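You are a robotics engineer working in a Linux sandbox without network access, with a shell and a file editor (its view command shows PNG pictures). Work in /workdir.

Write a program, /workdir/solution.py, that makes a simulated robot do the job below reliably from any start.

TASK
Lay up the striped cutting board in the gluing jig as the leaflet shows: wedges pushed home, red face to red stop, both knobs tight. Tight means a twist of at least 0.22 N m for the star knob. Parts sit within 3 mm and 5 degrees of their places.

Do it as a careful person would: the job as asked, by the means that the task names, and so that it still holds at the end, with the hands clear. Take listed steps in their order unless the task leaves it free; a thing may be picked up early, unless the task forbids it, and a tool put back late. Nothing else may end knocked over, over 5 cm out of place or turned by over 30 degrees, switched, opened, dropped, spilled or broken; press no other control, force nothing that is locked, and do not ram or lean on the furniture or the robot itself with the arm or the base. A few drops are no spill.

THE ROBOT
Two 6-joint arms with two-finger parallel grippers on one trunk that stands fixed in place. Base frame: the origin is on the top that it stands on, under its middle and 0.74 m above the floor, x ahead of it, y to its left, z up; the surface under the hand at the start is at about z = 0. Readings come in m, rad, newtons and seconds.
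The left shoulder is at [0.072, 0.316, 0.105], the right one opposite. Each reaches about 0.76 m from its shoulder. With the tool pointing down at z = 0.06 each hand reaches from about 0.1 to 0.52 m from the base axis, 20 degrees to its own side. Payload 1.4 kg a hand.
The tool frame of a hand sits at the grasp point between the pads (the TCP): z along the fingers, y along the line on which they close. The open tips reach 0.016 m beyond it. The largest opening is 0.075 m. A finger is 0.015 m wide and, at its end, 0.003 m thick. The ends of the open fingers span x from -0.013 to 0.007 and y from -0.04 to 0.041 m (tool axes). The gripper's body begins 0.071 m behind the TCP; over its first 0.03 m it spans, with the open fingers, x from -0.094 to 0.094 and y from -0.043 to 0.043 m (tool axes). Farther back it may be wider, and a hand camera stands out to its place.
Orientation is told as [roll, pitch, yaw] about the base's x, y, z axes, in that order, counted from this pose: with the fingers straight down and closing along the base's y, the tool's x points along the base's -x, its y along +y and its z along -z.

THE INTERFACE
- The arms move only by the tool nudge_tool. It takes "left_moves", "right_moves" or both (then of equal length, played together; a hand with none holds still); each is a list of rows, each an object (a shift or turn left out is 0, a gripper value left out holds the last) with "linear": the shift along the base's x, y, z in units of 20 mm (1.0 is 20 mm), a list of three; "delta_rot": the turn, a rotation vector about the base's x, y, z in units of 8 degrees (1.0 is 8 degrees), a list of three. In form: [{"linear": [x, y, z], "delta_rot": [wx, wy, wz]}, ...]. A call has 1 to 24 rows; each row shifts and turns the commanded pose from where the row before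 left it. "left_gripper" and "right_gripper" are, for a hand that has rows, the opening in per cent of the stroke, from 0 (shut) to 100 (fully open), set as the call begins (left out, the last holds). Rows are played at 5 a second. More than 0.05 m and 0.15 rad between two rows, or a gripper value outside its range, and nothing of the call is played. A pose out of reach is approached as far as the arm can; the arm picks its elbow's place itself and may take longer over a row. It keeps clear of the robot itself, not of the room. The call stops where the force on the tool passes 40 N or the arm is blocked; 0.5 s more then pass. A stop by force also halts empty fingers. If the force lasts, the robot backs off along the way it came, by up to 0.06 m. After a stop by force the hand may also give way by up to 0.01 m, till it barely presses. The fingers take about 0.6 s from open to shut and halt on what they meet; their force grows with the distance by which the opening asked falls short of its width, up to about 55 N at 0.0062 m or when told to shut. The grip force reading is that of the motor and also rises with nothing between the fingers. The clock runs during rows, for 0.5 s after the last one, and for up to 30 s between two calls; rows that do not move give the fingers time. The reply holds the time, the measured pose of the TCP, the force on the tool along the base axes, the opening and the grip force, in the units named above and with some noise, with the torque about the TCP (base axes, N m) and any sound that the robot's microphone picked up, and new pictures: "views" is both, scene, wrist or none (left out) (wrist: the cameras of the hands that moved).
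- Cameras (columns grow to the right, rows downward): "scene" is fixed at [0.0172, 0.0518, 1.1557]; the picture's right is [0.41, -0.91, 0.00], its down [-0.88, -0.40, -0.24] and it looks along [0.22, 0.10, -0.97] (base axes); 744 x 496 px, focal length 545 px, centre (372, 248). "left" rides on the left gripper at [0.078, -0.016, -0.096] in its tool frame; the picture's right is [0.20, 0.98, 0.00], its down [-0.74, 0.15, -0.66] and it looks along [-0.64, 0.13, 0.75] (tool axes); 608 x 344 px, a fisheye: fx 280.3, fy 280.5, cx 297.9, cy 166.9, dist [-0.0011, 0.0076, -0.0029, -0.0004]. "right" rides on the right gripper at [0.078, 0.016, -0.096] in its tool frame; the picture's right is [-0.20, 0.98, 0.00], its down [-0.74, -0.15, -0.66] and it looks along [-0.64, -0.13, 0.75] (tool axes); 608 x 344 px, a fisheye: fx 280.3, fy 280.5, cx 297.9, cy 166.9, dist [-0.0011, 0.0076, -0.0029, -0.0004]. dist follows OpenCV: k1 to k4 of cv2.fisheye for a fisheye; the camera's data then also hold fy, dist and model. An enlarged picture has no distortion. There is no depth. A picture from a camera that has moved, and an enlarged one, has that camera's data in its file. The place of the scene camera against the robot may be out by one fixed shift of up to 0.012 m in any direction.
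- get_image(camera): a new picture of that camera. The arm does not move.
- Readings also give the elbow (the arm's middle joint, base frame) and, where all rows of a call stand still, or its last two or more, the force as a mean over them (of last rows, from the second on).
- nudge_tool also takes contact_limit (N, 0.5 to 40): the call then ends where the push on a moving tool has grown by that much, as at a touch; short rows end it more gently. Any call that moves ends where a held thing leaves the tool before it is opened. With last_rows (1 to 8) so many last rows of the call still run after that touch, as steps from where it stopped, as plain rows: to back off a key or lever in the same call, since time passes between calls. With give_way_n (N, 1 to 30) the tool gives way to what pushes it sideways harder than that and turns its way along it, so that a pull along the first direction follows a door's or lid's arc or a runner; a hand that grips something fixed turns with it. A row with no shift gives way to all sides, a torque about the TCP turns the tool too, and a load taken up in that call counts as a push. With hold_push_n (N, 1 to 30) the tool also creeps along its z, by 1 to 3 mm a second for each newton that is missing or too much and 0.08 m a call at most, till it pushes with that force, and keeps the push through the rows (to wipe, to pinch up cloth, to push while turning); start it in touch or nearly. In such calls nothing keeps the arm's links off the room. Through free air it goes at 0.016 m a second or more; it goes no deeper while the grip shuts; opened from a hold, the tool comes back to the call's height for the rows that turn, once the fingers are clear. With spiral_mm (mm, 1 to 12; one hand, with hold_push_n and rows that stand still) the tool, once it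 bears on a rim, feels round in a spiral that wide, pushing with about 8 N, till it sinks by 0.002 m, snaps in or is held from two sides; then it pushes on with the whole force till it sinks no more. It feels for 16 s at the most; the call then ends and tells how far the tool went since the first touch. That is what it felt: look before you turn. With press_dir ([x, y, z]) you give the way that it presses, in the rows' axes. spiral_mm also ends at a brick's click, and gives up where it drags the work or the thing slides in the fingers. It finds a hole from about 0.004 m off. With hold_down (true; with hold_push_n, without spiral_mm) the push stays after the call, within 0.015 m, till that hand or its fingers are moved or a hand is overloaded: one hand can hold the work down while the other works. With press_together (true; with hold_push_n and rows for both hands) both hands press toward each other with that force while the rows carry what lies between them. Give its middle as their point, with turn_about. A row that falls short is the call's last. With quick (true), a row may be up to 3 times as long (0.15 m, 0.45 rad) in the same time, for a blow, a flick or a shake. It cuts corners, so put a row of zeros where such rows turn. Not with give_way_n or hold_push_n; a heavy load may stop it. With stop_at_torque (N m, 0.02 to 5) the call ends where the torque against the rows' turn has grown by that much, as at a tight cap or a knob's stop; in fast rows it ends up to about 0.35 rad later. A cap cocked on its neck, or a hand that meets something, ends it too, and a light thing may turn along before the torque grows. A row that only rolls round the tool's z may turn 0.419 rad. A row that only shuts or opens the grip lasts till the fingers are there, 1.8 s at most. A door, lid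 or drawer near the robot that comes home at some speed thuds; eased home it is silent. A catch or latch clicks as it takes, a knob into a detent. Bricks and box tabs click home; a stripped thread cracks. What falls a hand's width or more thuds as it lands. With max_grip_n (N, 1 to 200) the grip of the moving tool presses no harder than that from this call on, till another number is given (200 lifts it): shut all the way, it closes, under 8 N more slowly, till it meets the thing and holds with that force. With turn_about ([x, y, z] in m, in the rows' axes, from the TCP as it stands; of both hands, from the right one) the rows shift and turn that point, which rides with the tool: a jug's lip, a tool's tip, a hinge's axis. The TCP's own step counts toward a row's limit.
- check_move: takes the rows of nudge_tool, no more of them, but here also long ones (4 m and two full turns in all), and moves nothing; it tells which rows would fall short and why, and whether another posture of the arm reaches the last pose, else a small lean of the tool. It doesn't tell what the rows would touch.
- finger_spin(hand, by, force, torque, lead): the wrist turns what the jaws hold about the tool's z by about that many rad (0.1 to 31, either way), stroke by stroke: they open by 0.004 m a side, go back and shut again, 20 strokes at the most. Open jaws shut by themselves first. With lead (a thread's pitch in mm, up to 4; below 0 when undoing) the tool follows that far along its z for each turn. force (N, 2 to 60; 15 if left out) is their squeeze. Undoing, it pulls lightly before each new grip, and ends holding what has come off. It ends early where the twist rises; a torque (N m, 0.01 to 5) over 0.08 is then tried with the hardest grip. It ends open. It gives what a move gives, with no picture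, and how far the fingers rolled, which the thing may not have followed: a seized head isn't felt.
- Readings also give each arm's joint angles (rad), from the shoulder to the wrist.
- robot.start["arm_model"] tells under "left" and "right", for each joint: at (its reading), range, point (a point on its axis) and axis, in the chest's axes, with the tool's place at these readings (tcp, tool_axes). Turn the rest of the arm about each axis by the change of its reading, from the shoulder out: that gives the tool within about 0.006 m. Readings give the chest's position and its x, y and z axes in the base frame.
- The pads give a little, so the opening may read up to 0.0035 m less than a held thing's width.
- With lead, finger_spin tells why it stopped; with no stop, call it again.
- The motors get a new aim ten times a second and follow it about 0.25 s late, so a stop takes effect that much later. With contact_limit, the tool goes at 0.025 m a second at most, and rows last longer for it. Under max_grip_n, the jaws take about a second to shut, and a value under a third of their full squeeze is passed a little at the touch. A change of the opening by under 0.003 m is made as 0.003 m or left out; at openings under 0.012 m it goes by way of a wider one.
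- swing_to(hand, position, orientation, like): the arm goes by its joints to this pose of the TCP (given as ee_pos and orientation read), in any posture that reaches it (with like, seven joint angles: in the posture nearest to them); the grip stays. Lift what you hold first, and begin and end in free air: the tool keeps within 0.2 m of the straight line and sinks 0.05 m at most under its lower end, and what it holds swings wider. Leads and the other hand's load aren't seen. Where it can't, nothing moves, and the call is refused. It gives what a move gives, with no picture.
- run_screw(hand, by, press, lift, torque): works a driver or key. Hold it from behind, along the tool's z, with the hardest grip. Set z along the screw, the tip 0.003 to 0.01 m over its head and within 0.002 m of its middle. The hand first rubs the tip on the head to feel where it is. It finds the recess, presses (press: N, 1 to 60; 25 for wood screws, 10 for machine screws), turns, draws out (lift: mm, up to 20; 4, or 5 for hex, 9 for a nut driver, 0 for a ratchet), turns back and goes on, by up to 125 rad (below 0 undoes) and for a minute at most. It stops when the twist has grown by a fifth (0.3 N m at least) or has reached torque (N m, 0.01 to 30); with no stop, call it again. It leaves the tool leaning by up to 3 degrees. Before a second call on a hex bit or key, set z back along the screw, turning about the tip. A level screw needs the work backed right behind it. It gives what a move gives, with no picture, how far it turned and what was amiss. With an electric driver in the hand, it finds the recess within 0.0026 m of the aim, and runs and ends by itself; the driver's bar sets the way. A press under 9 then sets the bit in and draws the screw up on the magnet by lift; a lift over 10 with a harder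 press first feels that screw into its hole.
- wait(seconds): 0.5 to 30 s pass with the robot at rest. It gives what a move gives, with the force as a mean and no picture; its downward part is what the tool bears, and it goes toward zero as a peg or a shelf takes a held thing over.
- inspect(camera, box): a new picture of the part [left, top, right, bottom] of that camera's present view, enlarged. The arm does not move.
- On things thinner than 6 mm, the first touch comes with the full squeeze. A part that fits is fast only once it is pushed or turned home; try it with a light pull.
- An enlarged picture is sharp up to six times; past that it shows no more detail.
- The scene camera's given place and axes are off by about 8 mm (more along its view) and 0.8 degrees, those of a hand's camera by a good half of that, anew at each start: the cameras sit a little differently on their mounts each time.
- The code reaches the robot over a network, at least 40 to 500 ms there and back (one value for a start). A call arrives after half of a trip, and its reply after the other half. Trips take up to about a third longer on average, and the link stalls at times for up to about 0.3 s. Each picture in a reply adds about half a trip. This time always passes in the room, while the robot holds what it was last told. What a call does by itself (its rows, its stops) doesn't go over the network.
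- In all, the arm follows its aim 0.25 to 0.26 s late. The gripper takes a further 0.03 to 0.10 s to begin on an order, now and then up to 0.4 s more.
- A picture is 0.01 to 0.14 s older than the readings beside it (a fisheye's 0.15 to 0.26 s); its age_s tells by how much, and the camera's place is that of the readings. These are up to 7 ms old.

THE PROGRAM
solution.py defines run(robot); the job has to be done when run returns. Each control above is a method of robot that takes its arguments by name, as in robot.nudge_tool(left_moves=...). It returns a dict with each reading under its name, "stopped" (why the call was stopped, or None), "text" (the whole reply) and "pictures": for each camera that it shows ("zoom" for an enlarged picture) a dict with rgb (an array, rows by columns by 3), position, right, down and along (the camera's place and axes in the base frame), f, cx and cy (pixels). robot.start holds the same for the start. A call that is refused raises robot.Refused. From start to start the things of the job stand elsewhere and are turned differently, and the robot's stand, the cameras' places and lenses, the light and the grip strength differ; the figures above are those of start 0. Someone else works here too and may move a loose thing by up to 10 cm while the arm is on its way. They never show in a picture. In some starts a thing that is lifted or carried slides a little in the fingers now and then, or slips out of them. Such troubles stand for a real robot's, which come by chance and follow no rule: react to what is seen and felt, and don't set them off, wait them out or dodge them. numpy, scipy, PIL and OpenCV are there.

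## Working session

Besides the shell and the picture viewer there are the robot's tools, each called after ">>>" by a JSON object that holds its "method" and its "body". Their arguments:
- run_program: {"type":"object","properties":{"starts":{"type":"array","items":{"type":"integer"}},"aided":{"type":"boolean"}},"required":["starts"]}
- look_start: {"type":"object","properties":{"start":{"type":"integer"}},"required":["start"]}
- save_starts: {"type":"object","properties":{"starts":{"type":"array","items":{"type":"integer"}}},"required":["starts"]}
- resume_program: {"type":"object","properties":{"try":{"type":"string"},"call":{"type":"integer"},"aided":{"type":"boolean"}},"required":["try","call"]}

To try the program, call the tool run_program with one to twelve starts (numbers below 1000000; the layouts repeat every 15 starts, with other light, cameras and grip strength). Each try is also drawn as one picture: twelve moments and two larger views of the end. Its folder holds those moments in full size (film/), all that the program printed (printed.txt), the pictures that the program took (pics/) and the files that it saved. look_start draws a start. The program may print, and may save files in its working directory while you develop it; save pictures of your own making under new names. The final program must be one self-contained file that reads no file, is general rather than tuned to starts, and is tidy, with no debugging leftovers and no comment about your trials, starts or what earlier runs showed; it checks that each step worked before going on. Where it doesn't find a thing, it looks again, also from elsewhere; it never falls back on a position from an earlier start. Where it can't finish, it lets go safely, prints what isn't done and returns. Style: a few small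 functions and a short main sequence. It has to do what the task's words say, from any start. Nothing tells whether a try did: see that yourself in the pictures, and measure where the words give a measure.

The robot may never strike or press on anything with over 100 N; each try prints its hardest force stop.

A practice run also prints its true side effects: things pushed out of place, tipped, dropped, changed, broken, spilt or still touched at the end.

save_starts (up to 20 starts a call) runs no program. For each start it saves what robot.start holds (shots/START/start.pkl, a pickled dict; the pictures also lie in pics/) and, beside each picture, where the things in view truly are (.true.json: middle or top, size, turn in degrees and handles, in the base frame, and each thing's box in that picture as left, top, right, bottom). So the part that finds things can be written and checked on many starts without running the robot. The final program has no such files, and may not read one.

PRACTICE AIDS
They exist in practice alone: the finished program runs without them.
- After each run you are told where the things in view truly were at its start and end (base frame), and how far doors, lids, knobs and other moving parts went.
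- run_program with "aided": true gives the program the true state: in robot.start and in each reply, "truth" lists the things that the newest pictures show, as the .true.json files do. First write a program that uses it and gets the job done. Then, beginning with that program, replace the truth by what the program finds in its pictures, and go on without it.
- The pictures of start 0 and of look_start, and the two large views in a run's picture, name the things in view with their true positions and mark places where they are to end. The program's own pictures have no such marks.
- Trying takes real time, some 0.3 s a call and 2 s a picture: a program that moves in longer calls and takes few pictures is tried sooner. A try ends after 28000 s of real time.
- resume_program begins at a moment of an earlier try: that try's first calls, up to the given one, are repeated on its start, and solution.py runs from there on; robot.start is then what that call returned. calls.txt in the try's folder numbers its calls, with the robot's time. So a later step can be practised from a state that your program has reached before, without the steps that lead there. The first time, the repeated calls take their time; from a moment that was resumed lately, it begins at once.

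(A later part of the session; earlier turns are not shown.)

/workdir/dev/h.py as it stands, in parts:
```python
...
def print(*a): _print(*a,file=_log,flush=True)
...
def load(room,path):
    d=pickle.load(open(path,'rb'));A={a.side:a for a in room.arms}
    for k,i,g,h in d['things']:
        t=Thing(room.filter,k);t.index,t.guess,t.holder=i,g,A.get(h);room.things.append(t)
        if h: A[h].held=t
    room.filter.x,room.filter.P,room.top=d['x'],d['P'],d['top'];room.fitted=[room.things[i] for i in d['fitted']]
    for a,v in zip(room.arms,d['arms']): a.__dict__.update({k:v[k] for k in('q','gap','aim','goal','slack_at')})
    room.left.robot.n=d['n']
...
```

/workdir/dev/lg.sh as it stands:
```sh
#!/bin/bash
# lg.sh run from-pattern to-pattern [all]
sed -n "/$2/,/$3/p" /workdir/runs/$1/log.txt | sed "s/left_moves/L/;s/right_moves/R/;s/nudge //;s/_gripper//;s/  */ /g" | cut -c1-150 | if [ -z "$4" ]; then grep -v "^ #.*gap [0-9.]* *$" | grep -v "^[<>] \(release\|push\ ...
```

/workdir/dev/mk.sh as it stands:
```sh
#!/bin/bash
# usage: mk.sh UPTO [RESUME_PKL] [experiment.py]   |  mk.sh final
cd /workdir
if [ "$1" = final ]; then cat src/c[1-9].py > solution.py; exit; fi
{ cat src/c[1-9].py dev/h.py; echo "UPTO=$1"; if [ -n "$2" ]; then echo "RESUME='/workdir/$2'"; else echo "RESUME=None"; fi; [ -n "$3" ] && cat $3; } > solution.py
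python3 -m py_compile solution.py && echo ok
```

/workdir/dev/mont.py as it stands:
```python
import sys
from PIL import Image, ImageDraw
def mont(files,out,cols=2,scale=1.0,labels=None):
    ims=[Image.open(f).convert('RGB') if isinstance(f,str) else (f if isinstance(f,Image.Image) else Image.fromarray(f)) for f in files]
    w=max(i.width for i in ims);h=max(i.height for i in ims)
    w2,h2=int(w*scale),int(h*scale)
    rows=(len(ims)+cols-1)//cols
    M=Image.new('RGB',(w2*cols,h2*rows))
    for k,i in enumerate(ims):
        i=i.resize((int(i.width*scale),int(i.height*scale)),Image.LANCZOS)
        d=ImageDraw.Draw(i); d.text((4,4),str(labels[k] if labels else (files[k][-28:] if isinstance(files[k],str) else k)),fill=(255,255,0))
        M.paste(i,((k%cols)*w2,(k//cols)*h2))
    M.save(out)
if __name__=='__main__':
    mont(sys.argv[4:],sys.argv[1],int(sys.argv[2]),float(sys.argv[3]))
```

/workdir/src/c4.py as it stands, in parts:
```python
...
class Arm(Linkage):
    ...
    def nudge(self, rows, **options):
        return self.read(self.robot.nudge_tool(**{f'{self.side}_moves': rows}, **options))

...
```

View /workdir/dev/m1.png

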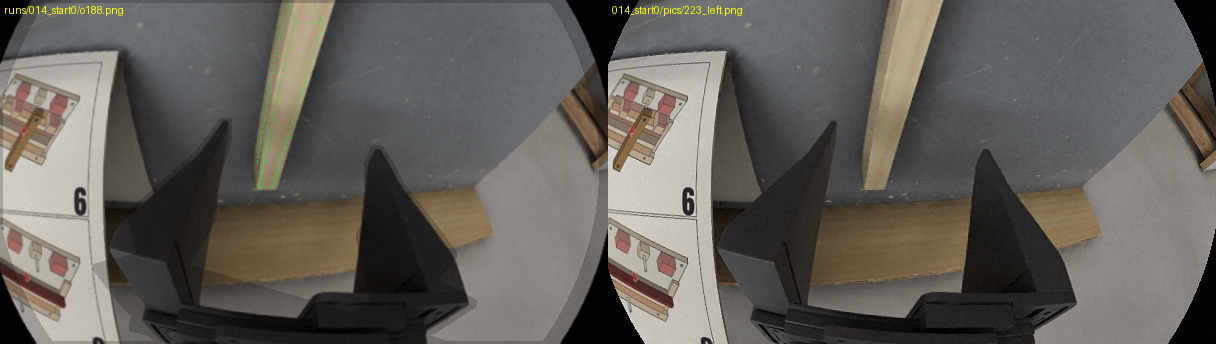

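```bash
cd /workdir; dev/lg.sh 014_start0 "checkpoint c4" "Traceback" all; tail -16 runs/014_start0/log.txt | cut -c1-100;  grep "thing maple" runs/014_start0/log.txt | head -2; dev/lg.sh 014_start0 "#164.*views" "#186" | grep measure; python3 dev/mont.py dev/m1.png 2 1 runs/014_start0/o1{13,53,72,85}.png
```

```text
=== checkpoint c4 call 185
=== fit maple
> pick maple 
> approach maple 
 #186 438.7 {'L': 5, 'left': 100.0} [0.3531, 0.3058, 0.1361] F [-4.5, -1.2, -2.7] gap 0.075 
 #187 443.8 {'L': 21} [0.5549, 0.5339, 0.1473] F [-5.7, -3.1, -2.0] gap 0.075 
 #188 444.6 {'L': 1, 'views': 'wrist'} [0.5572, 0.5346, 0.1279] F [-15.2, -5.2, -8.2] gap 0.075 
 seek #188 maple 0.91 [654.97 541.17] 0
 measure#188 maple False share 0.45 moved [-0. 0. 0. 0. 0. 0.]
 fail #188 maple 0.00 [654.97 541.17] 0
Traceback (most recent call last):

=== checkpoint cx call 188
  thing jig [430.1  226.24   0.36] [ 0.08  0.2  -0.03] in jig [0. 0. 0. 0. 0. 0.]
  thing leaflet [589.35 197.06  -0.04] [ 0.04  0.33 -5.  ] in jig [159.27 -29.09   0.2   -0.03   0.1
  thing walnut [367.97 226.75  19.67] [  1.07   0.23 -90.  ] in jig [-62.19   0.5   19.1    1.16   0
  thing caul [328.57 -64.52  -0.42] [  0.1    0.04 -89.52] in jig [-101.36 -290.82   -0.7     0.19  
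  thing padauk [345.16 226.98  18.96] [  0.62   0.37 -89.98] in jig [-85.     0.72  18.31   0.71   0
  thing maple [515.81 516.54  -0.37] [ 0.08 -0.14 -1.16] in jig [ 85.55 290.35  -0.85  -0.    -0.34 
  thing maple [391.35 227.67  18.13] [ -0.13   0.89 -89.94] in jig [-38.81   1.43  17.64  -0.04   0.
  thing cherry [414.86 226.86  19.25] [  1.04   0.58 -90.01] in jig [-15.3    0.64  18.84   1.13   0
  thing cherry [182.21 401.62  -0.42] [ -0.08   0.03 -91.51] in jig [-247.98  175.24   -1.88    0.02
  thing tub [ 634.85 -267.54   -0.09] [-0.    0.   34.06] in jig [ 205.03 -493.67    0.96   -0.14   
  thing wedge [ 447.59 -188.08   -0.29] [ -0.12   0.01 -61.84] in jig [  17.72 -414.31    0.02   -0.
  thing wedge [403.22 -46.37  -0.04] [ -0.15   0.13 179.71] in jig [ -26.72 -272.62   -0.1    -0.46 
  thing knob [ 382.57 -249.24   -0.04] [  0.03   0.03 164.88] in jig [ -47.26 -475.51    0.13   -0.2
  thing knob [ 488.44 -300.41    0.23] [ -0.06  -0.05 -12.29] in jig [  58.64 -526.62    0.83   -0.1
  thing maple [513.11 518.37  -0.36] [ 0.03  0.   -0.98] in jig [ 84.02 290.42  -1.19  -0.1   -0.1   -0.99]
  thing maple [223.98 -77.74  -0.11] [ 0.04  0.06 96.21] in jig [-205.22 -305.64   -0.09   -0.15    0.1    96.21]
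 measure#164 padauk True share 1.00 moved [ 1.31 0.09 -0.43 0.02 -0.32 -0.07]
 measure#164 jig True share 0.76 moved [-0.47 -1.29 0.01 -0. 0.06 -0.1 ]
 measure#172 jig True share 0.74 moved [ 1.3 2.39 1.33 0.06 -0.25 0.13]
 measure#172 padauk True share 0.98 moved [-6.79 -1.75 9.3 1.36 -0.54 -0.23]
 measure#185 jig True share 0.73 moved [-0.81 0.07 -0.55 -0.04 0.15 -0.04]
 measure#185 padauk True share 0.68 moved [-0.72 -2. 0.91 0.36 0.55 0.05]
```

View /workdir/dev/m1.png

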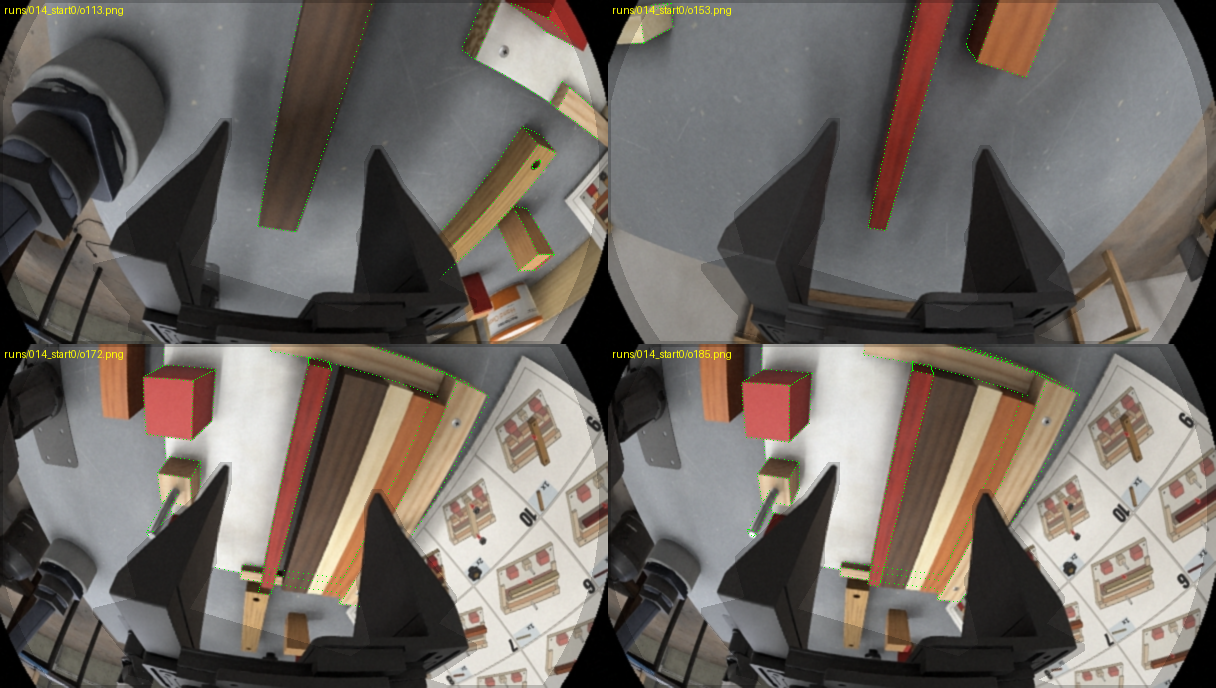

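```bash
cd /workdir; dev/lg.sh 014_start0 "#164.*views" "#172" all | grep -v "measure\|^[<>]" ; grep -B1 "> release" runs/014_start0/log.txt | grep miss; python3 - <<'E'
import pickle,numpy as np
np.set_printoptions(precision=2,suppress=True,linewidth=170)
C=pickle.load(open('/workdir/runs/014_start0/cmd.pkl','rb'))
for c in C[-1:]: print(c[:3],c[3],c[4])
E
cat runs/014_start0/pics/223_left.json | tr -d ' \n'; tail -3 runs/014_start0/calls.txt
```

```text
 #164 392.6 {'L': 1, 'views': 'wrist'} [0.3436, 0.2086, 0.0934] F [0.2, -0.3, 0.9] gap 0.0134 
 #165 394.6 {'L': 5} [0.3432, 0.2087, 0.0743] F [-1.3, -0.2, -0.2] gap 0.0134 
 miss [ 0.37 -1.37 0.33] [ 0.18 -0.09 -0.06] dq [-0.31 0.19 -0.26 0.08 0.19 0.26]
 settled [ 0.37 -1.37 0.33] [ 0.18 -0.09 -0.06]
 #166 400.0 {'L': 24} [0.3437, 0.2003, 0.0521] F [3.1, -5.0, 4.0] gap 0.0134 
 miss [-0.43 -4.71 1.38] [-0.22 0.19 -0.2 ] dq [-0.7 0.29 -0.71 0.48 -0.29 0.5 ]
 #167 401.9 {'L': 5, 'left': 27.2} [0.3418, 0.2051, 0.0498] F [2.7, -2.2, 0.8] gap 0.0204 
 #168 403.2 {'L': 3} [0.3411, 0.2035, 0.0494] F [0.0, -0.5, -0.1] gap 0.0204 
 #169 406.2 {'L': 12} [0.3396, 0.2064, 0.1341] F [0.0, -0.2, -2.8] gap 0.0204 
 miss [-1.3 0.58 -6.05] [ 0.38 0.76 -0.11] dq [-0.03 0.42 1. -0.56 -0. -0.09]
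 #170 408.1 {'L': 5, 'left': 100.0} [0.3395, 0.2061, 0.1346] F [0.9, -0.3, -2.6] gap 0.075 
 #171 410.4 {'L': 8} [0.345, 0.2992, 0.1301] F [4.2, -2.1, 1.4] gap 0.075 
 #172 411.2 {'L': 1, 'views': 'wrist'} [0.3449, 0.2992, 0.1301] F [4.3, -1.2, 1.4] gap 0.075 
    miss [0.37 2.76 5.15] [ 1.   -0.12 -0.06] dq [-0.02 -0.15 -0.8   1.22  0.97 -0.03]
    miss [-1.83 -4.96  1.66] [ 0.88  0.01 -0.21] dq [-1.27  0.32 -0.65  0.73  0.77  1.08]
    miss [-1.36  1.45  5.4 ] [ 0.97 -0.3   0.53] dq [-0.36 -0.49 -0.5   1.13  1.01  0.89]
    miss [-0.43 -4.71  1.38] [-0.22  0.19 -0.2 ] dq [-0.7   0.29 -0.71  0.48 -0.29  0.5 ]
(187, 'left', array([-0.14,  0.02,  0.2 , -0.29,  0.01, -1.46])) [[-0.15 -0.04  0.23 -0.35  0.02 -1.41]
 [ 0.35  0.91 -1.16 -0.16  0.18 -0.4 ]
 [ 0.37  0.99 -1.2  -0.22  0.13 -0.46]] [ 0.37  0.97 -1.21 -0.28  0.13 -0.45]
{"position":[0.4471,0.4987,0.1767],"right":[-0.2018,0.9524,0.2283],"down":[0.4166,-0.1274,0.9001],"along":[0.8864,0.2767,-0.3711],"f":280.3,"cx":297.9,"cy":166.9,"fy":280.5,"dist":[-0.0011,0.0076,-0.0029,-0.0004],"model":"fisheye","age_s":0.193}186 438.7 s nudge_tool
187 443.8 s nudge_tool
188 444.6 s nudge_tool
```

```bash
cd /workdir; ls runs/014_start0/film; python3 dev/mont.py dev/m1.png 2 .8 $(ls runs/014_start0/film/* | tail -2); ls runs/014_start0/pics | tail -4
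```

```text
00_0s.png
01_26s.png
02_52s.png
03_72s.png
04_122s.png
05_150s.png
06_187s.png
07_220s.png
08_260s.png
09_306s.png
10_380s.png
11_445s.png
220_left.json
220_left.png
223_left.json
223_left.png
```

View /workdir/dev/m1.png

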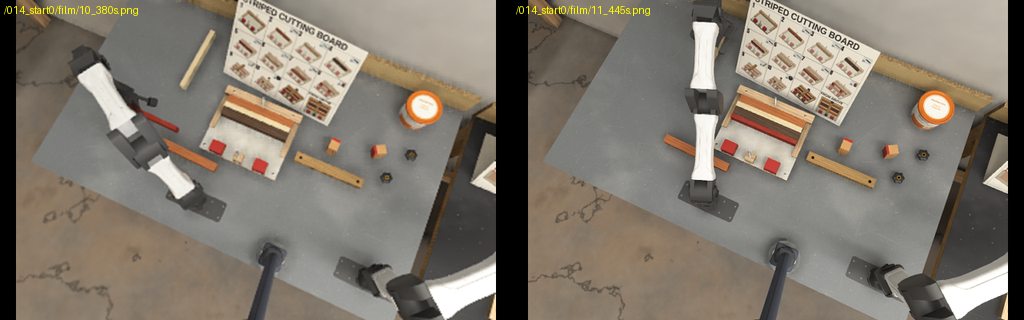

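```bash
cd /workdir; cat > dev/x1.py <<'E'
def experiment(room):
    a=room.left
    for i in range(5):
        r=a.nudge([{}]*(1+i),**({'views':'wrist'} if i in(1,4) else {}));print(a.q,r['left_orientation'],r['left_elbow'],[l for l in r['text'].split('\n') if not l.startswith(('right','chest','time','left_'))])
E
dev/mk.sh 8 runs/014_start0/c4.pkl dev/x1.py
```

```text
ok
```

>>> {"method": "resume_program", "body": {"try": "014_start0", "call": 187}}

```text
start 0: the program ran to its end; ended at 450 s after 5 calls; force stops 1, the hardest at 40 N; side effects: none; picture: runs/015_start0/film.png
truly, at the start (base frame, m): cherry strip middle [0.308, 0.511, 0.015], turned -74.0 degrees; maple strip middle [0.231, -0.075, 0.015], turned 96.0 degrees; walnut strip middle [0.142, 0.052, 0.015], turned -89.0 degrees; padauk strip middle [0.232, 0.544, 0.015], turned -91.0 degrees; maple strip middle [0.521, 0.519, 0.015], turned 179.0 degrees; cherry strip middle [0.188, 0.405, 0.015], turned 88.0 degrees; wedge middle [0.453, -0.183, 0.033], turned -151.0 degrees; wedge middle [0.409, -0.042, 0.033], turned 90.0 degrees; oak caul middle [0.334, -0.06, 0.013], turned 0.0 degrees; star knob middle [0.387, -0.244, 0.012], turned 105.0 degrees; star knob middle [0.495, -0.294, 0.012], turned -11.0 degrees; lid middle [0.637, -0.26, 0.088], turned -90.0 degrees; hand cleaner tub middle [0.637, -0.26, 0.045], turned -90.0 degrees
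truly, at the end (base frame, m): cherry strip middle [0.421, 0.229, 0.033], turned 90.0 degrees; maple strip middle [0.398, 0.231, 0.033], turned 90.0 degrees; walnut strip middle [0.374, 0.229, 0.033], turned -90.0 degrees; padauk strip middle [0.352, 0.23, 0.033], turned 90.0 degrees; maple strip middle [0.521, 0.519, 0.015], turned 179.0 degrees; cherry strip middle [0.188, 0.405, 0.015], turned 88.0 degrees; wedge middle [0.453, -0.183, 0.033], turned -151.0 degrees; wedge middle [0.409, -0.042, 0.033], turned 90.0 degrees; oak caul middle [0.334, -0.06, 0.013], turned 0.0 degrees; star knob middle [0.387, -0.244, 0.012], turned 105.0 degrees; star knob middle [0.495, -0.294, 0.012], turned -11.0 degrees; narrow rail middle [0.172, -0.691, 0.01], turned -89.0 degrees; leaflet middle [0.594, 0.2, 0.133], turned -95.0 degrees; wide rail middle [0.172, -0.774, 0.01], turned -91.0 degrees; narrow rail middle [0.172, -0.862, 0.01], turned -88.0 degrees
fitted 4 calls 190 cpu 0
```

```bash
cd /workdir; head -14 runs/015_start0/log.txt | cut -c1-420; python3 dev/mont.py dev/m1.png 2 .7 $(ls runs/015_start0/pics/*left.png | tail -2)
```

```text
  #186 444.6 nudge {'left_moves': 1} [0.5573, 0.5348, 0.1281] F [-14.9, -5.4, -8.8] gap 0.075 
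[ 0.37  0.98 -1.17 -0.32  0.13 -0.45] [0.346, -0.391, -0.119] [0.2839, 0.386, 0.2511] ["left joints allow a turn about the tool's z of: [1.571, 0.0]"]
  #187 445.8 nudge {'left_moves': 2, 'views': 'wrist'} [0.5447, 0.5295, 0.0916] F [6.8, 1.7, 1.7] gap 0.075 stopped in row 2 (left hand): the force on the tool passed its limit at 40 N (the readings are from after the stop); the commanded pose is now the measured one
     TEXT ['stops so far: 1, the hardest at 40 N', 'stopped in row 2 (left hand): the force on the tool passed its limit at 40 N (the readings are from after the stop); the commanded pose is now the measured one']
[ 0.36  1.01 -1.1  -0.3   0.13 -0.45] [0.29, -0.288, -0.101] [0.288, 0.387, 0.2451] ["left joints allow a turn about the tool's z of: [1.571, -2.618]", 'stops so far: 1, the hardest at 40 N', 'stopped in row 2 (left hand): the force on the tool passed its limit at 40 N (the readings are from after the stop); the commanded pose is now the measured one']
  #188 447.2 nudge {'left_moves': 3} [0.5475, 0.5308, 0.0952] F [7.3, 2.6, 1.0] gap 0.075 
[ 0.36  1.   -1.09 -0.32  0.13 -0.45] [0.298, -0.305, -0.103] [0.2861, 0.3871, 0.247] ["left joints allow a turn about the tool's z of: [1.571, -2.618]", 'stops so far: 1, the hardest at 40 N']
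  #189 448.6 nudge {'left_moves': 4} [0.5475, 0.5308, 0.0953] F [6.8, 3.4, 0.9] gap 0.075 
[ 0.36  1.   -1.09 -0.32  0.13 -0.45] [0.298, -0.305, -0.103] [0.2861, 0.3871, 0.247] ["left joints allow a turn about the tool's z of: [1.571, -2.618]", 'stops so far: 1, the hardest at 40 N']
  #190 450.3 nudge {'left_moves': 5, 'views': 'wrist'} [0.5474, 0.5308, 0.0954] F [8.2, 2.4, 1.9] gap 0.075 
[ 0.36  1.   -1.09 -0.32  0.13 -0.45] [0.298, -0.305, -0.103] [0.2861, 0.3871, 0.247] ["left joints allow a turn about the tool's z of: [1.571, -2.618]", 'stops so far: 1, the hardest at 40 N']
  thing jig [430.1  226.24   0.36] [ 0.08  0.2  -0.03] in jig [0. 0. 0. 0. 0. 0.]
  thing leaflet [589.35 197.06  -0.04] [ 0.04  0.33 -5.  ] in jig [159.27 -29.09   0.2   -0.03   0.13  -4.97]
  thing walnut [367.97 226.75  19.67] [  1.07   0.23 -90.  ] in jig [-62.19   0.5   19.1    1.16   0.01 -89.97]
```

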